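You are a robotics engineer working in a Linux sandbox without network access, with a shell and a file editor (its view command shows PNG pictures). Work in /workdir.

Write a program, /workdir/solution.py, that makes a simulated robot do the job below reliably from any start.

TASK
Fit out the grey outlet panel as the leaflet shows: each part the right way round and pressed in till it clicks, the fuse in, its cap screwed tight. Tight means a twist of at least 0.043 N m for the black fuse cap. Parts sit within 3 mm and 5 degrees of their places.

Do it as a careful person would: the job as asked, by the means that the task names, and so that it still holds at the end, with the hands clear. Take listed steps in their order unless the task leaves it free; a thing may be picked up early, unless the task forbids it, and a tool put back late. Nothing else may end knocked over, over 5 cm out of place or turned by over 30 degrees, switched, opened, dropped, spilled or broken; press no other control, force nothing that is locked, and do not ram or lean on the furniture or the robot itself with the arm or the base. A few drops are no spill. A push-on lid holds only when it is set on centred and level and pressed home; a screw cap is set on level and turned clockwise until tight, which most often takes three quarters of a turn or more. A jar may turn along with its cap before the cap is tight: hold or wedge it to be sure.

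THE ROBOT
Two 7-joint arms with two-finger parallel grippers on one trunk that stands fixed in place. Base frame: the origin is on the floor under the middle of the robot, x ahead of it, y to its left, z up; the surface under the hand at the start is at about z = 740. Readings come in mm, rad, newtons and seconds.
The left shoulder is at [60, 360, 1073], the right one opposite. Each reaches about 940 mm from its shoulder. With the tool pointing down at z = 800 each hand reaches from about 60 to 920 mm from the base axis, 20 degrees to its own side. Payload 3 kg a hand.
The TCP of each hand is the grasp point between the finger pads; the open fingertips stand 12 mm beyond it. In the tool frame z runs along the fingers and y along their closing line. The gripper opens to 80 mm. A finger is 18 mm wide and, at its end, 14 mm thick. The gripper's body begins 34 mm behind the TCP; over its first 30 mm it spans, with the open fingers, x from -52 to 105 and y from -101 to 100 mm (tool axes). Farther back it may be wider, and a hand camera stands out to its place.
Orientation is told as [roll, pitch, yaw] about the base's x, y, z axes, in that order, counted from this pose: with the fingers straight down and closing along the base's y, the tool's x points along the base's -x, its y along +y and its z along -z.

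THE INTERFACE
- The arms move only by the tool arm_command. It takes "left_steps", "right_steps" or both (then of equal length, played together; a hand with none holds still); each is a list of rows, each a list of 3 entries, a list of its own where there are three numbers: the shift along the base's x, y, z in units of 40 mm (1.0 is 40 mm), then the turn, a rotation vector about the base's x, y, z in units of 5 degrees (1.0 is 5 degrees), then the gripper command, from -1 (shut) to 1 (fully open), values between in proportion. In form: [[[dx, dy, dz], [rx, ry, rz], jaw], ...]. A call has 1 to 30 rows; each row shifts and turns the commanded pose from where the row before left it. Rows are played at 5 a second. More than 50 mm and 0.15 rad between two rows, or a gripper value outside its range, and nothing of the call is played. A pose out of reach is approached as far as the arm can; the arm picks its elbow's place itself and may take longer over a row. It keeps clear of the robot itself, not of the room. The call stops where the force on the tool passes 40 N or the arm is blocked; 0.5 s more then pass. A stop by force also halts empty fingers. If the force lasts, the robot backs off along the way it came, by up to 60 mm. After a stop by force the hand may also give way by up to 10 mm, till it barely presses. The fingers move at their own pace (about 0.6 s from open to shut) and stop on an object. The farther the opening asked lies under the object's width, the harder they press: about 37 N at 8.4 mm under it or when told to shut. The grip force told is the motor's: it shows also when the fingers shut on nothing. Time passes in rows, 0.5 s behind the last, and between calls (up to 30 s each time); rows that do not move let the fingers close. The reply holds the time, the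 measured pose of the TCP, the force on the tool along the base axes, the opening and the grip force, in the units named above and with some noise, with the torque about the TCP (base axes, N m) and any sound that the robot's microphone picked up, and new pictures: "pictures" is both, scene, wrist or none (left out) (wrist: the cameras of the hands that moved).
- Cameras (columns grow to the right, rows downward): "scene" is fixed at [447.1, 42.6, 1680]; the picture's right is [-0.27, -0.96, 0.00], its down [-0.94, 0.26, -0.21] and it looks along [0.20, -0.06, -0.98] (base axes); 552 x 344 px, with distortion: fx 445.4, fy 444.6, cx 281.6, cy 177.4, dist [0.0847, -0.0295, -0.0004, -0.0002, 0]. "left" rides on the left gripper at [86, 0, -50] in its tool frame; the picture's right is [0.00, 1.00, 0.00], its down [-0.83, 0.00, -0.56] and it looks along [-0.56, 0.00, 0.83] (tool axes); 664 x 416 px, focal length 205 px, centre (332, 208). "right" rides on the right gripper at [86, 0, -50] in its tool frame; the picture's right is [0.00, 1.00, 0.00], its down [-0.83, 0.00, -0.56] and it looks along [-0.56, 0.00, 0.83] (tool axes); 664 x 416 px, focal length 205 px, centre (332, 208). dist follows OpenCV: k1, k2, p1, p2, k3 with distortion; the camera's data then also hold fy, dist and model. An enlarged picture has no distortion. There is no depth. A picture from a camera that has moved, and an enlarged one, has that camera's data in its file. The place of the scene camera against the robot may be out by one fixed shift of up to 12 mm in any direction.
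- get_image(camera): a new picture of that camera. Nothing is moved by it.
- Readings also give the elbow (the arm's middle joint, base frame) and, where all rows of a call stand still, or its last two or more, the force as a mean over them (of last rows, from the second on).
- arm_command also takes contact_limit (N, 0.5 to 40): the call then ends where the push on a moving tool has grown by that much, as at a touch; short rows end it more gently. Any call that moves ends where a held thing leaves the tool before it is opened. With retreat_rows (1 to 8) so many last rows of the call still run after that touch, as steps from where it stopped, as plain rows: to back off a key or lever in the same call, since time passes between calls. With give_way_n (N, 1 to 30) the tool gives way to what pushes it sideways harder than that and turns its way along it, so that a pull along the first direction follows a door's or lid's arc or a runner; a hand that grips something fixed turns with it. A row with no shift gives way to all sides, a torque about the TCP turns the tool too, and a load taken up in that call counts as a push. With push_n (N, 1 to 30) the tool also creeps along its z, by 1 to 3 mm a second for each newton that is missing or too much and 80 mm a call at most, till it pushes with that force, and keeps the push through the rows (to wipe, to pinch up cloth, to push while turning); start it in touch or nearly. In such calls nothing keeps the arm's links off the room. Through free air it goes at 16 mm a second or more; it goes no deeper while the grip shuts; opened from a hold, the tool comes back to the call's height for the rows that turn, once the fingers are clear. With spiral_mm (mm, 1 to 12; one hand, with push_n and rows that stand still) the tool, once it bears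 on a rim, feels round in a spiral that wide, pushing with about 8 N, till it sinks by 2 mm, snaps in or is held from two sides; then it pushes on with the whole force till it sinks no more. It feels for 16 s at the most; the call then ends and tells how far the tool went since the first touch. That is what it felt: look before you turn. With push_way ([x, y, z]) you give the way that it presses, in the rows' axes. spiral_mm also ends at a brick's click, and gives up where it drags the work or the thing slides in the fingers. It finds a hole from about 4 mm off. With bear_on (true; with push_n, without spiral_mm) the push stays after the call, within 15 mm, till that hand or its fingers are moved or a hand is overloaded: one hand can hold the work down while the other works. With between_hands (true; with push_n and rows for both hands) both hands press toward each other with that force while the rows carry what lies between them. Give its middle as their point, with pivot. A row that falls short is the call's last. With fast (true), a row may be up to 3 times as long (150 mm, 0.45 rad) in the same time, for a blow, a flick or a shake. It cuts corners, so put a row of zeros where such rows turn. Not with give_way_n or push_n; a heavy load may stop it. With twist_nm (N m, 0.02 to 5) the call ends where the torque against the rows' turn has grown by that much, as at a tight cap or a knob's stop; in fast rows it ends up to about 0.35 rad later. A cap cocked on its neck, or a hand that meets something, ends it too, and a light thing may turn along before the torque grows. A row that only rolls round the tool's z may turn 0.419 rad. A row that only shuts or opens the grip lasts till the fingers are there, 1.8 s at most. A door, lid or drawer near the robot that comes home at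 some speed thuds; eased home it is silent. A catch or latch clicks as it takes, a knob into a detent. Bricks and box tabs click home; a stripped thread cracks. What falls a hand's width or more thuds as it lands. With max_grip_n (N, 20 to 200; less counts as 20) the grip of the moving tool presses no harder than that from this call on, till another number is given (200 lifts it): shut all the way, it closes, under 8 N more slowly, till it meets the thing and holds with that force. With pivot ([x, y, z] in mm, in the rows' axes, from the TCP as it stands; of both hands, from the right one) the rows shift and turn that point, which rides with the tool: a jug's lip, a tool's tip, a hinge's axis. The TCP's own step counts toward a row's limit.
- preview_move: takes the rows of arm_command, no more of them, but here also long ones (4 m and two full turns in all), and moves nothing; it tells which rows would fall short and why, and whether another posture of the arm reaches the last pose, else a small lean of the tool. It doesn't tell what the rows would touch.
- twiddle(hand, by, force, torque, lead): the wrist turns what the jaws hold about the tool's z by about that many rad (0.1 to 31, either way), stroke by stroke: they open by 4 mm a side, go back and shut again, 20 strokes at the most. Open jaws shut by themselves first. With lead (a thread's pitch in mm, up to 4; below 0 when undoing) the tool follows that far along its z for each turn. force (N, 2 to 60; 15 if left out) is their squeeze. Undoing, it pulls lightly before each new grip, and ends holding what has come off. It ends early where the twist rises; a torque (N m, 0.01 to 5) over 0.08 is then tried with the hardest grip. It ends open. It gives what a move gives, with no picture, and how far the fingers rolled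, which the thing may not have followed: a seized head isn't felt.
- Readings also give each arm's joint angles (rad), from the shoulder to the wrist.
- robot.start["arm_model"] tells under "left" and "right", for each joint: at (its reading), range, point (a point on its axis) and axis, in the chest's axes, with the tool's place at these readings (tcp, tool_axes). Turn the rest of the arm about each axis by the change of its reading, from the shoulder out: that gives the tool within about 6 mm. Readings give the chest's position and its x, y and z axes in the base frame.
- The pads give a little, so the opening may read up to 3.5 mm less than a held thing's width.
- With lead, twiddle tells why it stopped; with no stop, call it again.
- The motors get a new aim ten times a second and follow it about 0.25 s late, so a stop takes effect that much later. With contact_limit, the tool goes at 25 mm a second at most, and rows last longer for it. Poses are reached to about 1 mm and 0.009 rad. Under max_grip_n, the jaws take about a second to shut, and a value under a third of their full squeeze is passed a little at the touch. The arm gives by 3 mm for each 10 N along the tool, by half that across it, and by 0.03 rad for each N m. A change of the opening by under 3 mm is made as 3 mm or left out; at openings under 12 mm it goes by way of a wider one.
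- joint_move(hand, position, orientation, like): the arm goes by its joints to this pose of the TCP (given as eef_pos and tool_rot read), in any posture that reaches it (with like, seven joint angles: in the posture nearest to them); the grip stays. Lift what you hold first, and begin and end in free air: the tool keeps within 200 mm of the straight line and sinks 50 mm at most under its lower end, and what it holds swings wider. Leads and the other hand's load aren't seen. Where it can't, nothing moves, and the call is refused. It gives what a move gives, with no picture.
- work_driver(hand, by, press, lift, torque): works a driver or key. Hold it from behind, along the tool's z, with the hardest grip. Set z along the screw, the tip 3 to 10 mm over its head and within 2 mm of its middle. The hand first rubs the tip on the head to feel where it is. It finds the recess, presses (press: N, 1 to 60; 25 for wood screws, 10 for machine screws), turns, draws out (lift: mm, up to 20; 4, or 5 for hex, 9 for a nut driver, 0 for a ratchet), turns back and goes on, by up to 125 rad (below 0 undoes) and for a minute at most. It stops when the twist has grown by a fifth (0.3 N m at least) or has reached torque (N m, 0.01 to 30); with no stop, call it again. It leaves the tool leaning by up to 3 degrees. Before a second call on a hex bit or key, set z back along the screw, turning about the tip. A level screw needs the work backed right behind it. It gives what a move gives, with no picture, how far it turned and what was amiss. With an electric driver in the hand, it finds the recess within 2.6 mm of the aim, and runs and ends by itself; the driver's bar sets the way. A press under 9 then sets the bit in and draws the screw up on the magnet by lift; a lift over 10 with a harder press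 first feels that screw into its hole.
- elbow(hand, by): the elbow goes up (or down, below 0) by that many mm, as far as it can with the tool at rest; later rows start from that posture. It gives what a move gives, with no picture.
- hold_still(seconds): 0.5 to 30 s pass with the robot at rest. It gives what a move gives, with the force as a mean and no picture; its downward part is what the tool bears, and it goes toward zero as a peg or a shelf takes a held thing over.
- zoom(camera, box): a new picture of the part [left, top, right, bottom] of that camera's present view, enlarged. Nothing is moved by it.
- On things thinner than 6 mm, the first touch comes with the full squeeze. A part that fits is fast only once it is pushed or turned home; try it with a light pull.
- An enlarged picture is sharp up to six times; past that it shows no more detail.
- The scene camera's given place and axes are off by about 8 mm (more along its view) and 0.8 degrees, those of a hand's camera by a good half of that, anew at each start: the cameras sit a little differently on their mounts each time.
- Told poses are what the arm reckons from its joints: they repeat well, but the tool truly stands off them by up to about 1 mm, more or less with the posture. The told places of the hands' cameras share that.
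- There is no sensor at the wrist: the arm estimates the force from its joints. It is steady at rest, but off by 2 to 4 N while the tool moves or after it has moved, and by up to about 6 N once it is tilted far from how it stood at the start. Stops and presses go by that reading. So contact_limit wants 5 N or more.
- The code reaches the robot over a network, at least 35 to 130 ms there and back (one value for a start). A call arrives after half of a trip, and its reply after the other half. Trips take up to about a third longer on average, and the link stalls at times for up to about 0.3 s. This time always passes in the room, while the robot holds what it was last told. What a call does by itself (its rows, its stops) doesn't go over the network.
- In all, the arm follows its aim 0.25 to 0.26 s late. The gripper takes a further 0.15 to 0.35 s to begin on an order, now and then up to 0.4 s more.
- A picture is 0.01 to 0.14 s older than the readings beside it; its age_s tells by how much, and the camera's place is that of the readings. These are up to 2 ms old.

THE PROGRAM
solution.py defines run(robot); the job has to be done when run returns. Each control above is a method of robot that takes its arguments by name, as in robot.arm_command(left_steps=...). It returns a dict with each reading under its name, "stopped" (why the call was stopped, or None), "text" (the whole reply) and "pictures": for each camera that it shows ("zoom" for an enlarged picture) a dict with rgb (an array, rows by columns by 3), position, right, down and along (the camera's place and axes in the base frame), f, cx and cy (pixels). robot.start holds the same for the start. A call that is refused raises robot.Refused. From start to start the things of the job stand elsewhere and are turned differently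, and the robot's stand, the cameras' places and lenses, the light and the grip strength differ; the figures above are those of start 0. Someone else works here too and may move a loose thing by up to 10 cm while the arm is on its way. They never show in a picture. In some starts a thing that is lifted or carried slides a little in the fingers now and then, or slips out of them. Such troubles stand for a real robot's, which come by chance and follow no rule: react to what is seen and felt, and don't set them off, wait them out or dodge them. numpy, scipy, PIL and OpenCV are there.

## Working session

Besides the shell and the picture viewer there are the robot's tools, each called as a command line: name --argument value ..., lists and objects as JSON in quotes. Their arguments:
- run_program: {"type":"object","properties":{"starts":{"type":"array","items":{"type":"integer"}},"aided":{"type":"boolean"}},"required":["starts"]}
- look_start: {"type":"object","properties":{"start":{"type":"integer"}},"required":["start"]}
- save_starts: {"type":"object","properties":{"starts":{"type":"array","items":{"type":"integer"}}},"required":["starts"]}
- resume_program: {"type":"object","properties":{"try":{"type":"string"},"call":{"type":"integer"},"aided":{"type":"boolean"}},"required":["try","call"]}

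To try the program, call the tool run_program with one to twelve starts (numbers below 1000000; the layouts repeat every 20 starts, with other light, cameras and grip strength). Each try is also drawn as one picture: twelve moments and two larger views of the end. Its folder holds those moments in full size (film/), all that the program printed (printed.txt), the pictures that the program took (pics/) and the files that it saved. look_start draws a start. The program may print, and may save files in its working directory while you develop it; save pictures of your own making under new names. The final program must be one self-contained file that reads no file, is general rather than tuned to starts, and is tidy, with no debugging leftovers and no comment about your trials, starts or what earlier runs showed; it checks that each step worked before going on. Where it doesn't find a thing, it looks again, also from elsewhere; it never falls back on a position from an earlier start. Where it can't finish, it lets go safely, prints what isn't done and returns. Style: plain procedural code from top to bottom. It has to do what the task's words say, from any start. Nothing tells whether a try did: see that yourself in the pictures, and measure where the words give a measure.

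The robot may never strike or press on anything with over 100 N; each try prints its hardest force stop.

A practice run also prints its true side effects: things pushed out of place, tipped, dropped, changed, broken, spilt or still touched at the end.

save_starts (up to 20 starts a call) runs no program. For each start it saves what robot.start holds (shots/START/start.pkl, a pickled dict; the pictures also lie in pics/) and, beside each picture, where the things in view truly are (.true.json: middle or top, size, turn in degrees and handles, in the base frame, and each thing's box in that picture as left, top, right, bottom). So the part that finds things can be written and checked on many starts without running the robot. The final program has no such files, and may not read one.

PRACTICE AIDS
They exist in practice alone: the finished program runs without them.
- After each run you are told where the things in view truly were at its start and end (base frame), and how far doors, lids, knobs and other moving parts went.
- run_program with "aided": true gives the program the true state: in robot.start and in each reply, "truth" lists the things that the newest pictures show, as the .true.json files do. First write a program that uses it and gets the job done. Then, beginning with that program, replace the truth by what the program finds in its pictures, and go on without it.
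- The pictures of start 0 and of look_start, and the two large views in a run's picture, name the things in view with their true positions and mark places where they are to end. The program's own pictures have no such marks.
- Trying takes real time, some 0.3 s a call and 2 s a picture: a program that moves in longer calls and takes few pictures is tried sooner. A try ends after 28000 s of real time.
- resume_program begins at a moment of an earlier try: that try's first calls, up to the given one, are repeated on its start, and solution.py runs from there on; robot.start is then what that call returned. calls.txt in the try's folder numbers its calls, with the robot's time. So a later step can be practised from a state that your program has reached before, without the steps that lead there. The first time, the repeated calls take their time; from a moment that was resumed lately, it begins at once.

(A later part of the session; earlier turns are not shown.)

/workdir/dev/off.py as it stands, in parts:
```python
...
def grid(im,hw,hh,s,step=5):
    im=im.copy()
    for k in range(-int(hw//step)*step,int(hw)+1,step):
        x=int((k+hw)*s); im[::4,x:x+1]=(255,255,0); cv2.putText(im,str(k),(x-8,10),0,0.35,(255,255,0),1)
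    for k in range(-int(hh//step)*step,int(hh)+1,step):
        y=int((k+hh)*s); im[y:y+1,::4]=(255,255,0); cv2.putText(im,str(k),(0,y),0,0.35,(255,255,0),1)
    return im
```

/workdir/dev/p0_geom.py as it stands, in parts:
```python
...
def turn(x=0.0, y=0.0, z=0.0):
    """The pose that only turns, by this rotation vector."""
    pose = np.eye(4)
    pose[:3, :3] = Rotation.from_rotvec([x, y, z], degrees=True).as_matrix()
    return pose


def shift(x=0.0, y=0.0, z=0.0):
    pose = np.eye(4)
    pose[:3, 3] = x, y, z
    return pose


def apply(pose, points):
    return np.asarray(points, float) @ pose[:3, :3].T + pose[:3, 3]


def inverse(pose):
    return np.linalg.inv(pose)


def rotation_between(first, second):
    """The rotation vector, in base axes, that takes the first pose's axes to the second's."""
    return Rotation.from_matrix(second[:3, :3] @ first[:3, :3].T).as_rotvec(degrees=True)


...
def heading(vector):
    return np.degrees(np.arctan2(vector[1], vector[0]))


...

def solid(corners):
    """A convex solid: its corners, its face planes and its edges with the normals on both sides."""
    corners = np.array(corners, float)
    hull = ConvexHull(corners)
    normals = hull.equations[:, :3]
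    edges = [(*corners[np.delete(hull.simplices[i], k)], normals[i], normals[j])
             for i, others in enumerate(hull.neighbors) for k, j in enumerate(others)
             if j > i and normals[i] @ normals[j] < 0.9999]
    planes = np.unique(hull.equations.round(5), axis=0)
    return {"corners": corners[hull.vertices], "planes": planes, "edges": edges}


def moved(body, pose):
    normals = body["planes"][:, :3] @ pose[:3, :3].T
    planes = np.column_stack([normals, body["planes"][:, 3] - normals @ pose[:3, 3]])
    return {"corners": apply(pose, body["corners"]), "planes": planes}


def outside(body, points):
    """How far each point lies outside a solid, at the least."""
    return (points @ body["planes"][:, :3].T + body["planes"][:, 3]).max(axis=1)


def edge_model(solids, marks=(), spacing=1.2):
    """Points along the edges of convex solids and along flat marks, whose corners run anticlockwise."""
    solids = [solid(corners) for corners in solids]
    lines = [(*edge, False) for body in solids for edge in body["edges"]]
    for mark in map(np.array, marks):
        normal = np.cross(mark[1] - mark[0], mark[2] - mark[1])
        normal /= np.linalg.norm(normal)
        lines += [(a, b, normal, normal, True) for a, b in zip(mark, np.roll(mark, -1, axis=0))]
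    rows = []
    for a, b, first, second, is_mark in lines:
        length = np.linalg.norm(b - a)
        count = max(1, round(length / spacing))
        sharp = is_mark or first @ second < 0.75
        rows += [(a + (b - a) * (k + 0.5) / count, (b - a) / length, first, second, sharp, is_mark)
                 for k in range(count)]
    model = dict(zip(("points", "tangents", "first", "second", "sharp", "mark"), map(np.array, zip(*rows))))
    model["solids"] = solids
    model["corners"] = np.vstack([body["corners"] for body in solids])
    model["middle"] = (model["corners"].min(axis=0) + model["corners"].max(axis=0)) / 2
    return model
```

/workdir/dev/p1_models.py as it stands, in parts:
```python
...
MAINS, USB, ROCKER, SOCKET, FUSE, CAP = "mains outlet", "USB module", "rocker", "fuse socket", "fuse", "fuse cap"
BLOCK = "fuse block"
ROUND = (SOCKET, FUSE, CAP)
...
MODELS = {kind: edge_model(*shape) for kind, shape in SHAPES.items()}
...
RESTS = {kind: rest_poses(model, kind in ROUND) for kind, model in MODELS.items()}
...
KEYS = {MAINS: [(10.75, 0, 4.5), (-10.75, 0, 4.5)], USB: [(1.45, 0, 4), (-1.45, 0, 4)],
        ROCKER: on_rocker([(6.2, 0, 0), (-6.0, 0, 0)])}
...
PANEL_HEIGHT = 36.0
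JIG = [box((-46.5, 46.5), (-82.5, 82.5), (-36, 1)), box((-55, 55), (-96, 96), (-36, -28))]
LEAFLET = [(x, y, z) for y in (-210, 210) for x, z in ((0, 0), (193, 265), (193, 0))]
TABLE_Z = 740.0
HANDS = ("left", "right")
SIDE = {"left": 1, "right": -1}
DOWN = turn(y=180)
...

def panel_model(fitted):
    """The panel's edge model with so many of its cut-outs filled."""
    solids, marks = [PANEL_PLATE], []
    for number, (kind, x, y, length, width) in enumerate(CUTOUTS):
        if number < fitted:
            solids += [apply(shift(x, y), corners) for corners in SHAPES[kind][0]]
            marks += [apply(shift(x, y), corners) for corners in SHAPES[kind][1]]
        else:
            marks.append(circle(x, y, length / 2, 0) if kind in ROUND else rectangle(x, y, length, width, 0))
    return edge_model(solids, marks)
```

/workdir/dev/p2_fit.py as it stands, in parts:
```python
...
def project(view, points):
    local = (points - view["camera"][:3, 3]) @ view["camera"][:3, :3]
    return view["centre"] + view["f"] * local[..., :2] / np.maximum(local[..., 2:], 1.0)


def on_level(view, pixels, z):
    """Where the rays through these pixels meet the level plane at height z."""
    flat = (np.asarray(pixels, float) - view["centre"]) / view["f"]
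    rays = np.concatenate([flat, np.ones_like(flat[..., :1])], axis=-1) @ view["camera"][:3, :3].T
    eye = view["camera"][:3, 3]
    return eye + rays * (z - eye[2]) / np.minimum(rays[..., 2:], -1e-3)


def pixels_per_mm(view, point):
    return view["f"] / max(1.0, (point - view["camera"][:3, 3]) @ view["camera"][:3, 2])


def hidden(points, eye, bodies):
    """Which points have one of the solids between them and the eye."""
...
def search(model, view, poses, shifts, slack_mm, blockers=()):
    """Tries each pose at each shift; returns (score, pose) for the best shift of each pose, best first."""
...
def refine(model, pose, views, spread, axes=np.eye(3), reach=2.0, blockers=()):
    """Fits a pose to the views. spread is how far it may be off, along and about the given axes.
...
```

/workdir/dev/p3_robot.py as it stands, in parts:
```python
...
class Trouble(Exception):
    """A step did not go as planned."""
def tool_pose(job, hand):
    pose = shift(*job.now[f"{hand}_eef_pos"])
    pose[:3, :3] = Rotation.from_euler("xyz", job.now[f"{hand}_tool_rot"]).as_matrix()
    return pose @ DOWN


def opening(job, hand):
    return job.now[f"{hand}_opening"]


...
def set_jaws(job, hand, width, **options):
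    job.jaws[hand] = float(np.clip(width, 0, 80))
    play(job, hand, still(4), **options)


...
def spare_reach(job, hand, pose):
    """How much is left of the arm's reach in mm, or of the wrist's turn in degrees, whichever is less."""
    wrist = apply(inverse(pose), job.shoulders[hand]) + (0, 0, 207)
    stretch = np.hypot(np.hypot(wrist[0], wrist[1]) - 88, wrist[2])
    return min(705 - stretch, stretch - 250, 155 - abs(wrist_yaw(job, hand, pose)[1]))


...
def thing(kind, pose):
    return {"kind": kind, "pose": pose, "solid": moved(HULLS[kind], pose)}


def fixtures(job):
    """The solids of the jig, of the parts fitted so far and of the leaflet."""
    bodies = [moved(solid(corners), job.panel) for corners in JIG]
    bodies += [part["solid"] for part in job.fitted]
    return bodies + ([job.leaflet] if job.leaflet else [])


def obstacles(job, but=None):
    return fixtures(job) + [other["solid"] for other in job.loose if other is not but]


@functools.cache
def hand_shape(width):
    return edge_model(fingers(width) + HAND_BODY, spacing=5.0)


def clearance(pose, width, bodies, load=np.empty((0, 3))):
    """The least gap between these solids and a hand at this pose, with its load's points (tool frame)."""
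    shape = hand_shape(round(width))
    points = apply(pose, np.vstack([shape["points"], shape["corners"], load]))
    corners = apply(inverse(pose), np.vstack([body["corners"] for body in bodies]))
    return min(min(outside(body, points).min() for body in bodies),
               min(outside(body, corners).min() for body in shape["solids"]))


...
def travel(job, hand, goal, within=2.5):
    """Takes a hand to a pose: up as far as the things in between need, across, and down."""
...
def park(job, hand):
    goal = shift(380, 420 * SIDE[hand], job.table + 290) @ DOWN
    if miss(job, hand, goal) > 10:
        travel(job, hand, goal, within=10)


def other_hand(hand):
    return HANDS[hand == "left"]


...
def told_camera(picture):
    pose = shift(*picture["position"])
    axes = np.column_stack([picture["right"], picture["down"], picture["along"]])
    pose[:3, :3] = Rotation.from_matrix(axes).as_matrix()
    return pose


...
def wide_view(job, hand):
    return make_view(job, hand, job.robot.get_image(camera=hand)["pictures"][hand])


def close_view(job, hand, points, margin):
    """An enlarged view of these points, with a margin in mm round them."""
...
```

View /workdir/view/m.png

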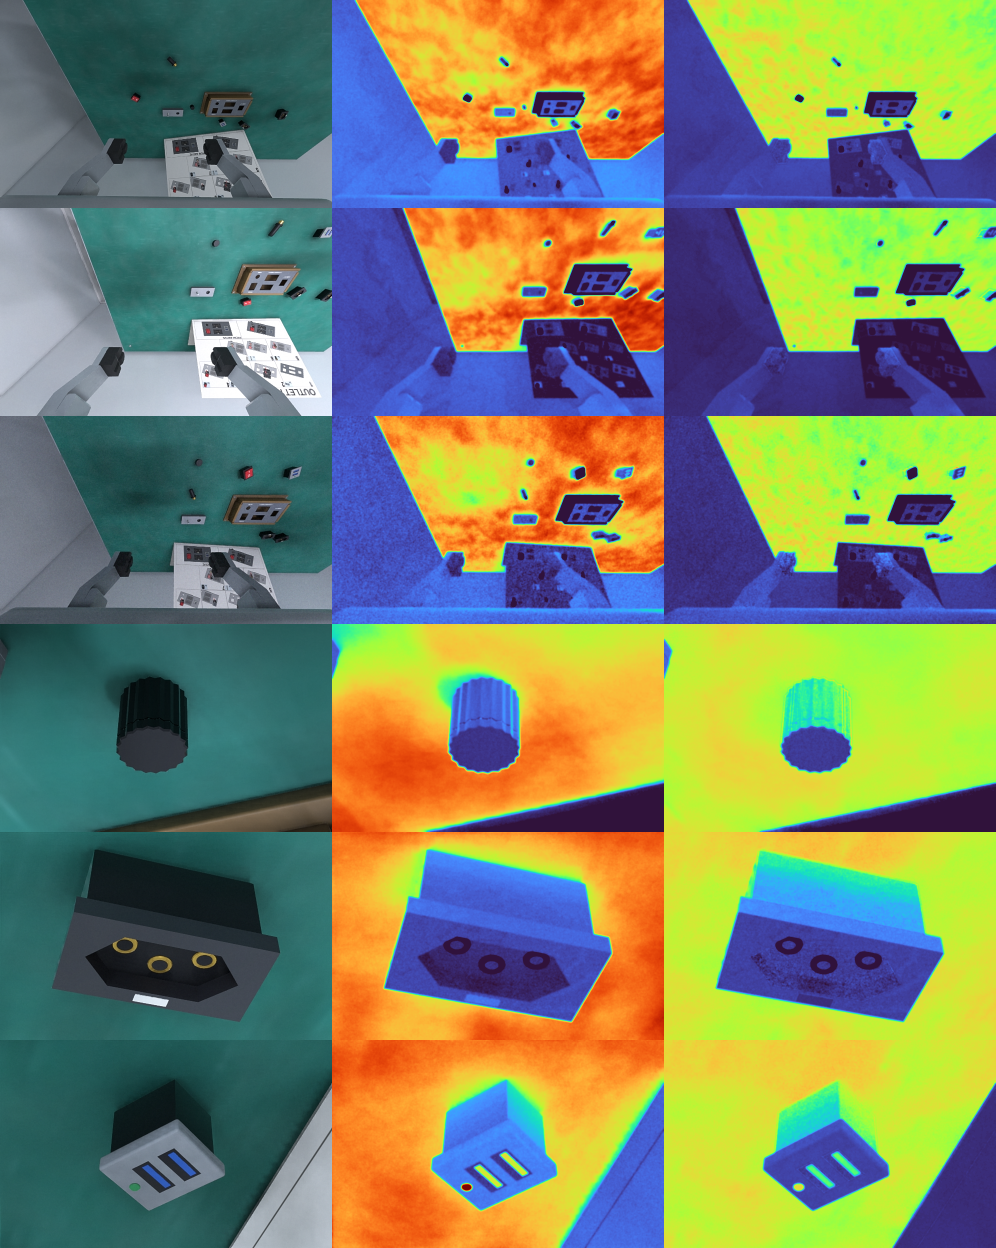

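```bash
cd /workdir; python3 - <<'E'
s=open('/workdir/dev/p1_models.py').read()
s=s.replace('''    return edge_model(solids, marks)
''','''    model = edge_model(solids, marks)
    off_rim = (np.abs(model["points"][:, :2]) < (39, 74)).all(axis=1)
    return {**model, **{key: model[key][off_rim] for key in EDGE_KEYS}}
''').replace('''def panel_model(fitted):
    """The panel's edge model with so many of its cut-outs filled."""''','''@functools.cache
def panel_model(fitted):
    """The panel's edge model with so many of its cut-outs filled, less the rim that the jig hides."""''')
open('/workdir/dev/p1_models.py','w').write(s)
s=open('/workdir/dev/p0_geom.py').read()
s=s.replace('''dict(zip(("points", "tangents", "first", "second", "sharp", "mark"), map(np.array, zip(*rows))))''','''dict(zip(EDGE_KEYS, map(np.array, zip(*rows))))''')
s=s.replace('''def edge_model(''','''EDGE_KEYS = ("points", "tangents", "first", "second", "sharp")


def edge_model(''').replace("first, second, sharp, is_mark)\n                 for k in range(count)]","first, second, sharp) for k in range(count)]")
s=s.replace('''def outside(body''','''def grown(body, by):
    return {**body, "planes": body["planes"] - (0, 0, 0, by)}


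def outside(body''')
s=s.replace('''def solid(corners)''','''def grid(reach, step, axes=np.eye(3)[:2]):
    """Shifts in a square pattern along two axes."""
    values = np.arange(-reach, reach + 1e-6, step)
    return np.array(list(itertools.product(values, values))) @ axes


def solid(corners)''')
open('/workdir/dev/p0_geom.py','w').write(s)
E
cat > dev/p4_find.py <<'E'


# ---------------------------------------------------------------- finding the things

CELL = 2.0
CELLS = np.stack(np.meshgrid(np.arange(200, 1100, CELL), np.arange(-640, 640, CELL), indexing="ij"), axis=-1)


def mat_mask(view):
    """Which pixels show the green mat."""
    if "mat" not in view:
        red, green = view["smooth"][..., 0], view["smooth"][..., 1]
        tint = (green - red) / (green + red + 20)
        view["mat"] = ((green - red > 0.48 * np.percentile(green - red, 92))
                       & (tint > max(0.1, 0.6 * np.percentile(tint, 92))))
    return view["mat"]


def overviews(job, nudge=0.0):
    """Wide views of the whole mat, two from each hand."""
    views = []
    for hand in HANDS:
        park(job, other_hand(hand))
        set_jaws(job, hand, 80)
        for x, y in ((440 + nudge, 270 - nudge), (680 - nudge, 130 + 2 * nudge)):
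            travel(job, hand, shift(x, y * SIDE[hand], job.table + 310) @ turn(y=15) @ DOWN, within=10)
            views.append(wide_view(job, hand))
    return views


def find_panel(job, views):
    """Seeks the panel at the brown patches of the views, the largest first."""
    patches = []
    for view in views:
        red, green, blue = np.moveaxis(view["smooth"], 2, 0)
        brown = ((red > 1.08 * green) & (green > 1.08 * blue)).astype(np.uint8)
        count, labels = cv2.connectedComponents(cv2.morphologyEx(brown, cv2.MORPH_CLOSE, np.ones((9, 9), np.uint8)))
        for label in range(1, count):
            points = on_level(view, np.argwhere(labels == label)[:, ::-1], job.table + 20)
            middle, size, _ = cv2.minAreaRect(points[:, :2].astype(np.float32))
            if 70 < min(size) < 170 and 140 < max(size) < 260:
                patches.append((len(points), middle))
    for _, middle in sorted(patches, reverse=True):
        job.panel = shift(*middle, job.table + PANEL_HEIGHT)
        hand = HANDS[int(middle[1] < 0)]
        park(job, other_hand(hand))
        travel(job, hand, shift(z=150) @ job.panel @ DOWN, within=10)
        view = close_view(job, hand, job.panel[None, :3, 3], 95)
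        poses = [job.panel @ turn(z=yaw) for yaw in range(0, 360, 3)]
        pose = search(panel_model(0), view, poses, grid(30, 2), 2.0)[0][1]
        pose, support = refine(panel_model(0), pose, [view], (3, 3, 8, 2, 2, 3), reach=3.0)
        if support > 0.6:
            job.panel = shift(*pose[:2, 3], job.panel[2, 3]) @ turn(z=heading(pose[:3, 0]))
            return True
    return False


def calibrate(job, hand):
    """Finds where a hand's camera really sits, from views of the panel's cut-outs."""
    model, side, views = panel_model(0), SIDE[hand], []
    marks = model["points"][::10]
    park(job, other_hand(hand))
    for x, y, z, yaw, pitch in ((0, 0, 70, 0, 0), (-120, 90, 120, 0, 0), (0, -90, 120, 0, 0), (-40, 0, 110, 0, 30),
                                (0, 0, 80, 90, 0), (0, -50, 130, 90, -20), (-10, 0, 120, 165, 0)):
        goal = shift(*job.panel[:3, 3] + (x, y * side, z)) @ turn(z=-yaw * side) @ turn(y=pitch) @ DOWN
        travel(job, hand, goal, within=10)
        views.append(close_view(job, hand, apply(job.panel, marks), 14))
    for reach in (18, 2):
        sightings = []
        for view in views:
            view["camera"] = view["tool"] @ job.mounts[hand]
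            poses = [job.panel @ turn(z=yaw) for yaw in (-2, 0, 2)]
            pose = search(model, view, poses, grid(reach, 1), 1.5)[0][1]
            pose, support = refine(model, pose, [view], (3, 3, 8, 2, 2, 2), reach=3.0)
            if support > 0.6:
                sightings.append((view, project(view, apply(pose, marks))))
        if len(sightings) < 5:
            raise Trouble(f"the {hand} camera does not show the panel well enough")

        def unpack(values):
            panel = shift(*values[6:9]) @ job.panel @ turn(z=values[9])
            return job.told_mounts[hand] @ shift(*values[:3]) @ turn(*values[3:6]), panel

        def misses(values):
            mount, panel = unpack(values)
            errors = [(project({**view, "camera": view["tool"] @ mount}, apply(panel, marks)) - pixels).ravel()
                      / pixels_per_mm(view, panel[:3, 3]) / np.sqrt(len(marks) / 20) for view, pixels in sightings]
            return np.concatenate([*errors, [panel[2, 3] - TABLE_Z - PANEL_HEIGHT]])

        job.mounts[hand], job.panel = unpack(least_squares(misses, np.zeros(10), diff_step=1e-4, x_scale=1.0).x)
    job.table = job.panel[2, 3] - PANEL_HEIGHT


def map_mat(job, views):
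    """For the cells of the table: their points, which show mat in some view, and which show something else."""
    points = np.dstack([CELLS, np.full(CELLS.shape[:2], job.table + 3)])
    free, covered = np.zeros(CELLS.shape[:2], bool), []
    for view in views:
        view["camera"] = view["tool"] @ job.mounts[view["hand"]]
        pixels = project(view, points).astype(np.float32)
        mat = cv2.erode(mat_mask(view).astype(np.uint8), np.ones((3, 3), np.uint8))
        shown = cv2.remap(mat, pixels[..., 0], pixels[..., 1], cv2.INTER_NEAREST, borderValue=2)
        free |= shown == 1
        covered.append(shown == 0)
    return points, free, [cells & ~free for cells in covered]


def find_leaflet(job, free):
    """The solid of the leaflet, whose foot is a straight border of the mat with mat beside both its ends."""
    offsets = grid(250, CELL)
    best_score, best = 0.75, None
    for yaw in np.arange(-45, 45.1, 1.5):
        x, y, _ = apply(turn(z=-yaw), offsets).T
        mat = [(x > -12) & (x < 0) & (np.abs(y) < 210), (x > 0) & (x < 24) & (np.abs(np.abs(y) - 222) < 12)]
        sheet = [(x > 0) & (x < 12) & (np.abs(y) < 210), (x > 0) & (x < 24) & (np.abs(np.abs(y) - 198) < 12)]
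        kernel = sum(cells / cells.sum() for cells in mat) - sum(cells / cells.sum() for cells in sheet)
        kernel = kernel.reshape(round(np.sqrt(len(offsets))), -1).astype(np.float32) / 2
        scores = cv2.filter2D(free.astype(np.float32), -1, kernel, borderType=cv2.BORDER_CONSTANT)
        if scores.max() > best_score:
            best_score = scores.max()
            best = shift(*CELLS.reshape(-1, 2)[scores.argmax()], job.table) @ turn(z=yaw)
    return None if best is None else moved(solid(LEAFLET), best)


def look_from_above(job, points, margin):
    """Takes a close view of these points with the hand, and from the side, that shows them best."""
    middle, bodies, options = points.mean(axis=0), obstacles(job), []
    for hand, yaw, back in itertools.product(HANDS, (0, 45, -45, 90, -90), (-10, 40, 90)):
        tool = shift(*middle[:2], job.table + 115) @ turn(z=yaw) @ shift(x=-back) @ DOWN
        if spare_reach(job, hand, tool) > 5 and clearance(tool, 80, bodies) > 15:
            unseen = hidden(points, (tool @ job.mounts[hand])[:3, 3], bodies).mean()
            cost = 100 * unseen + 0.2 * back + 0.1 * abs(yaw) + 0.02 * abs(middle[1] - job.shoulders[hand][1])
            options.append((cost, hand, tool))
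    if not options:
        return None
    _, hand, tool = min(options, key=lambda option: option[0])
    park(job, other_hand(hand))
    travel(job, hand, tool, within=10)
    return close_view(job, hand, points, margin)


def outline_match(model, pose, view, blockers):
    """How well the model's outline parts the mat from the rest: 1 when it does so all round."""
    shape = np.zeros(view["rgb"].shape[:2], np.uint8)
    for body in model["solids"]:
        pixels = project(view, apply(pose, body["corners"]))
        cv2.fillConvexPoly(shape, cv2.convexHull(pixels.round().astype(np.int32)), 1)
    away = cv2.distanceTransform(1 - shape, cv2.DIST_L2, 3) / pixels_per_mm(view, pose[:3, 3])
    ring = np.argwhere((away > 1) & (away < 4))[::7]
    open_sight = ~hidden(on_level(view, ring[:, ::-1], job_level(pose, model)), view["camera"][:3, 3],
                         [grown(body, 1) for body in (*blockers, *view["fingers"])])
    mat = mat_mask(view)
    around = mat[tuple(ring[open_sight].T)].mean() if open_sight.any() else 1.0
    return around * (1 - mat[shape > 0].mean()) if shape.any() else 0.0


def job_level(pose, model):
    return apply(pose, model["corners"])[:, 2].min()


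def right_way_round(kind, pose, view):
    """The pose, or its half turn about the part's axis where the part's key spots show that."""
    if kind not in KEYS or (view["camera"][:3, 3] - pose[:3, 3]) @ pose[:3, 2] < 25:
        return pose
    columns, rows = project(view, apply(pose, KEYS[kind])).T
    light, dark = map_coordinates(view["smooth"].min(axis=2), [rows, columns], order=1)
    return pose @ turn(z=180) if kind != ROCKER and dark > light else pose


def identify(job, view, spot, candidates, reach):
    """The best (score, thing) among these (kind, rest pose) candidates within reach mm of a spot."""
    blockers, results = obstacles(job), [(0.0, None)]
    for kind, rest in candidates:
        model = MODELS[kind]
        yaws = (0,) if kind in ROUND and abs(rest[2, 2]) > 0.9 else range(0, 360, 3 if kind == BLOCK else 6)
        poses = [shift(*spot) @ turn(z=yaw) @ rest for yaw in yaws]
        for _, pose in search(model, view, poses, grid(reach, 1.5), 1.3, blockers)[:3]:
            pose, support = refine(model, pose, [view], (2, 2, 0.5, 0.5, 0.5, 4), blockers=blockers)
            results.append((support * outline_match(model, pose, view, blockers),
                            thing(kind, right_way_round(kind, pose, view))))
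    return max(results, key=lambda result: result[0])


def inspect(job, points):
    """Looks at a patch of the table that is not mat, and notes what lies there."""
    view = look_from_above(job, points[::5] + (0, 0, 8), 16)
    if view is None:
        return None
    spot = (*points[:, :2].mean(axis=0), job.table)
    every = [(kind, rest) for kind in MODELS for rest in RESTS[kind] if kind != BLOCK or rest[2, 2] > 0.9]
    usual = [(kind, rest) for kind, rest in every if (abs(rest[2, 2]) < 0.5 if kind == SOCKET else rest[2, 2] > 0.9)]
    score, found = identify(job, view, spot, usual, 9)
    if score < 0.7:
        score, found = identify(job, view, spot, every, max(9, np.ptp(points, axis=0).max() / 2.5))
    if score < 0.4:
        return None
    if found["kind"] == BLOCK:
        pose, support = fit_standing_fuse(found["pose"] @ shift(0, -22, 4), view, [found["solid"]])
        if support > 0.4:
            job.loose.append(thing(FUSE, pose))
    job.loose.append(found)
    return found


def fit_standing_fuse(pose, view, blockers):
    poses = [pose @ turn(x, y) for x, y, _ in grid(4, 2)]
    pose = search(MODELS[FUSE], view, poses, grid(1, 0.5), 0.4, blockers)[0][1]
    return refine(MODELS[FUSE], pose, [view], (0.5, 0.5, 0.2, 2, 2, 0.01), reach=0.8, blockers=blockers)


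def survey(job, views):
    """Brings the list of loose things and the leaflet's place up to date with these overviews."""
    points, free, covered = map_mat(job, views)
    job.leaflet = find_leaflet(job, free)
    job.loose = [known for known in job.loose if free[outside(known["solid"], points.reshape(-1, 3))
                                                      .reshape(free.shape) < 0].mean() < 0.3]

    def explain(bodies):
        for view, cells in zip(views, covered):
            cells[cells] = ~hidden(points[cells], view["camera"][:3, 3],
                                   [grown(body, 5) for body in (*bodies, *view["fingers"])])

    explain(obstacles(job))
    _, islands, stats, _ = cv2.connectedComponentsWithStats((~free).astype(np.uint8))
    while True:
        unexplained = (sum(covered) >= 2).astype(np.uint8)
        count, labels, stats, centres = cv2.connectedComponentsWithStats(unexplained)
        sizes = stats[:, cv2.CC_STAT_AREA] * CELL ** 2
        patches = [label for label in range(1, count) if 100 < sizes[label] < 9000
                   and free[cv2.dilate((labels == label).astype(np.uint8), np.ones((7, 7))) > unexplained].mean() > 0.4]
        if not patches:
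            return
        patch = labels == max(patches, key=lambda label: centres[label][0])
        found = inspect(job, points[patch])
        if found:
            explain([found["solid"]])
        if not found or (sum(covered) >= 2)[patch].mean() > 0.8:
            for cells in covered:
                cells[patch] = False
E
cat > dev/p9_run.py <<'E'


# ---------------------------------------------------------------- the job

def begin(robot):
    start = robot.start
    job = SimpleNamespace(robot=robot, now=start, clicks=0, table=TABLE_Z, panel=None, leaflet=None, loose=[],
                          fitted=[], jaws={}, held={}, shoulders={}, lenses={}, told_mounts={}, mounts={})
    for hand in HANDS:
        picture = start["pictures"][hand]
        job.jaws[hand], job.held[hand] = 80.0, None
        job.shoulders[hand] = np.array(start["chest position"]) + start["arm_model"][hand]["point"][0]
        job.lenses[hand] = {"f": picture["f"], "size": np.array(np.shape(picture["rgb"])[1::-1])}
        job.told_mounts[hand] = job.mounts[hand] = inverse(tool_pose(job, hand)) @ told_camera(picture)
    return job


def run(robot):
    job = begin(robot)
    views = overviews(job)
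    find_panel(job, views)
    for hand in HANDS:
        calibrate(job, hand)
    survey(job, views)
E
python3 - <<'E'
s=open('/workdir/dev/p3_robot.py').read()
s=s.replace('''    bodies = [moved(solid(corners), job.panel) for corners in JIG]
    bodies += [part["solid"] for part in job.fitted]
''','''    bodies = [] if job.panel is None else [moved(solid(corners), job.panel) for corners in JIG]
    bodies += [part["solid"] for part in job.fitted]
''')
s=s.replace('''    shape = hand_shape(round(width))
''','''    if not bodies:
        return np.inf
    shape = hand_shape(round(width))
''')
open('/workdir/dev/p3_robot.py','w').write(s)
E
cat > dev/hook.py <<'E'


# ======== development hooks ========
import pickle, time as _t, os
np.set_printoptions(precision=2, suppress=True, linewidth=200)
_D = {'n': 0, 'job': None, 't0': _t.time()}
def _log(*a):
    j = _D['job']
    print('[%4.0f %5.1f v%d]' % (_t.time() - _D['t0'], j.now['time_s'] if j else 0, _D['n']), *a, flush=True)
def _p(pose):
    return '(%.1f %.1f %.1f yaw %.1f up %s)' % (*pose[:3, 3], heading(pose[:3, 0]), pose[:3, 2].round(3))
def _wrap(name, after=None, before=None):
    if name not in globals(): return
    f = globals()[name]
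    def g(*a, **k):
        if before: before(*a, **k)
        try:
            r = f(*a, **k)
        except Trouble as e:
            if not getattr(e, 'logged', 0): _log('TROUBLE in', name, e); e.logged = 1
            raise
        if after: after(r, *a, **k)
        return r
    globals()[name] = g
def _mv(v, job, hand, pic):
    _D['n'] += 1; v['n'] = _D['n']
    d = {k: v[k] for k in ('hand', 'tool', 'camera', 'f', 'centre', 'n')}; d['opening'] = opening(job, hand)
    pickle.dump(d, open('v%03d.pkl' % v['n'], 'wb'))
    cv2.imwrite('v%03d.png' % v['n'], v['rgb'][:, :, ::-1])
_wrap('make_view', _mv)
_wrap('begin', lambda j, r: _D.update(job=j))
def _cal(r, job, hand):
    d = inverse(job.told_mounts[hand]) @ job.mounts[hand]
    _log('cal', hand, d[:3, 3], rotation_between(np.eye(4), d), 'panel', _p(job.panel))
    pickle.dump({k: v for k, v in vars(job).items() if k not in ('robot', 'now')}, open('job.pkl', 'wb'))
_wrap('calibrate', _cal)
_wrap('find_panel', lambda r, job, v: _log('panel', r, _p(job.panel)))
_wrap('find_leaflet', lambda r, job, f: _log('leaflet', None if r is None else r['corners'][:, :3].round(0).tolist()))
_wrap('identify', lambda r, job, view, spot, c, reach: _log('identify', np.round(spot), len(c), round(reach), '%.2f' % r[0], r[1] and r[1]['kind'], r[1] and _p(r[1]['pose'])))
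_wrap('fit_standing_fuse', lambda r, *a: _log('fuse', '%.2f' % r[1], _p(r[0])))
def _nr(r, job, reply):
    extra = [l[:150] for l in reply['text'].split('\n') if not l.startswith(('left', 'right', 'chest', 'time_s')) and l.strip()]
    if extra or r: _log('   reply', r, extra)
_wrap('note_reply', _nr)
E
cat > dev/build.sh <<'E'
#!/bin/bash
cd /workdir; cat dev/p[0-9]_*.py > solution.py; [ "$1" = final ] || cat dev/hook.py $1 >> solution.py; python3 -c "import solution" && wc -l solution.py; rm -rf __pycache__
E
chmod +x dev/build.sh; dev/build.sh
```

```text
880 solution.py
```

run_program --starts '[0]'

```text
start 0: the program ran to its end; ended at 118 s after 60 calls; force stops 0; side effects: none; picture: runs/012_start0/film.png
truly, at the start (base frame, mm): white cartridge fuse middle [675.0, -212.0, 760.0], turned 90.0 degrees; black mains outlet middle [746.0, 94.0, 752.0], turned -151.0 degrees; black mains outlet middle [655.0, 258.0, 752.0], turned -176.0 degrees; grey usb module middle [764.0, 216.0, 752.0], turned -34.0 degrees; red rocker middle [760.0, -9.0, 754.0], turned -92.0 degrees; black fuse socket middle [482.0, -7.0, 749.0], turned 156.0 degrees; black fuse cap middle [629.0, -116.0, 748.0], turned 112.0 degrees; grey outlet panel middle [630.0, 30.0, 775.0], turned -90.0 degrees
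truly, at the end (base frame, mm): white cartridge fuse middle [675.0, -212.0, 760.0], turned 90.0 degrees; black mains outlet middle [746.0, 94.0, 752.0], turned -151.0 degrees; black mains outlet middle [655.0, 258.0, 752.0], turned -176.0 degrees; grey usb module middle [764.0, 216.0, 752.0], turned -34.0 degrees; red rocker middle [760.0, -9.0, 754.0], turned -92.0 degrees; black fuse socket middle [482.0, -7.0, 749.0], turned 156.0 degrees; black fuse cap middle [629.0, -116.0, 748.0], turned 112.0 degrees; grey outlet panel middle [630.0, 30.0, 775.0], turned -90.0 degrees; leaflet middle [914.0, 47.0, 873.0], turned -87.0 degrees
[  13  25.5 v5] panel True (629.0 28.5 776.0 yaw -0.1 up [0. 0. 1.])
[  26  45.7 v12] cal left [ 0.48 -0.97  4.79] [ 0.09  0.33 -0.06] panel (630.8 30.1 777.4 yaw 0.1 up [0. 0. 1.])
[  43  75.5 v19] cal right [ 4.82 -1.64 -1.88] [-0.36 -0.04 -0.07] panel (628.7 29.9 775.8 yaw 0.1 up [0. 0. 1.])
[  44  75.5 v19] leaflet [[825.0, -168.0, 740.0], [1018.0, -158.0, 1005.0], [1018.0, -158.0, 740.0], [803.0, 252.0, 740.0], [996.0, 262.0, 1005.0], [996.0, 262.0, 740.0]]
[  52  88.3 v20] identify [659. 260. 740.] 7 9 0.90 mains outlet (656.4 258.8 761.1 yaw -85.9 up [-0.01 -0.    1.  ])
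[  55  92.0 v21] identify [769. 220. 740.] 7 9 0.87 USB module (764.9 216.8 762.7 yaw 56.5 up [-0.01  0.    1.  ])
[  59  95.8 v22] identify [749.  96. 740.] 7 9 0.90 mains outlet (747.3 94.2 761.4 yaw -60.4 up [-0.01  0.    1.  ])
[  65 105.2 v23] identify [482.  -7. 740.] 7 9 0.91 fuse socket (488.2 -11.2 749.5 yaw -67.0 up [ 0.91 -0.4   0.1 ])
[  69 109.8 v24] identify [765.  -8. 740.] 7 9 0.76 rocker (759.0 -8.8 759.9 yaw -1.4 up [ 0.01 -0.    1.  ])
[  73 113.8 v25] identify [ 629. -115.  740.] 7 9 0.74 fuse cap (627.6 -116.1 739.9 yaw 0.4 up [-0.   -0.01  1.  ])
[  77 117.8 v26] identify [ 677. -190.  740.] 7 9 0.99 fuse block (674.3 -190.4 740.0 yaw 0.1 up [-0. -0.  1.])
[  77 117.8 v26] fuse 0.97 (675.3 -212.8 743.9 yaw 0.1 up [-0.04  0.01  1.  ])
```

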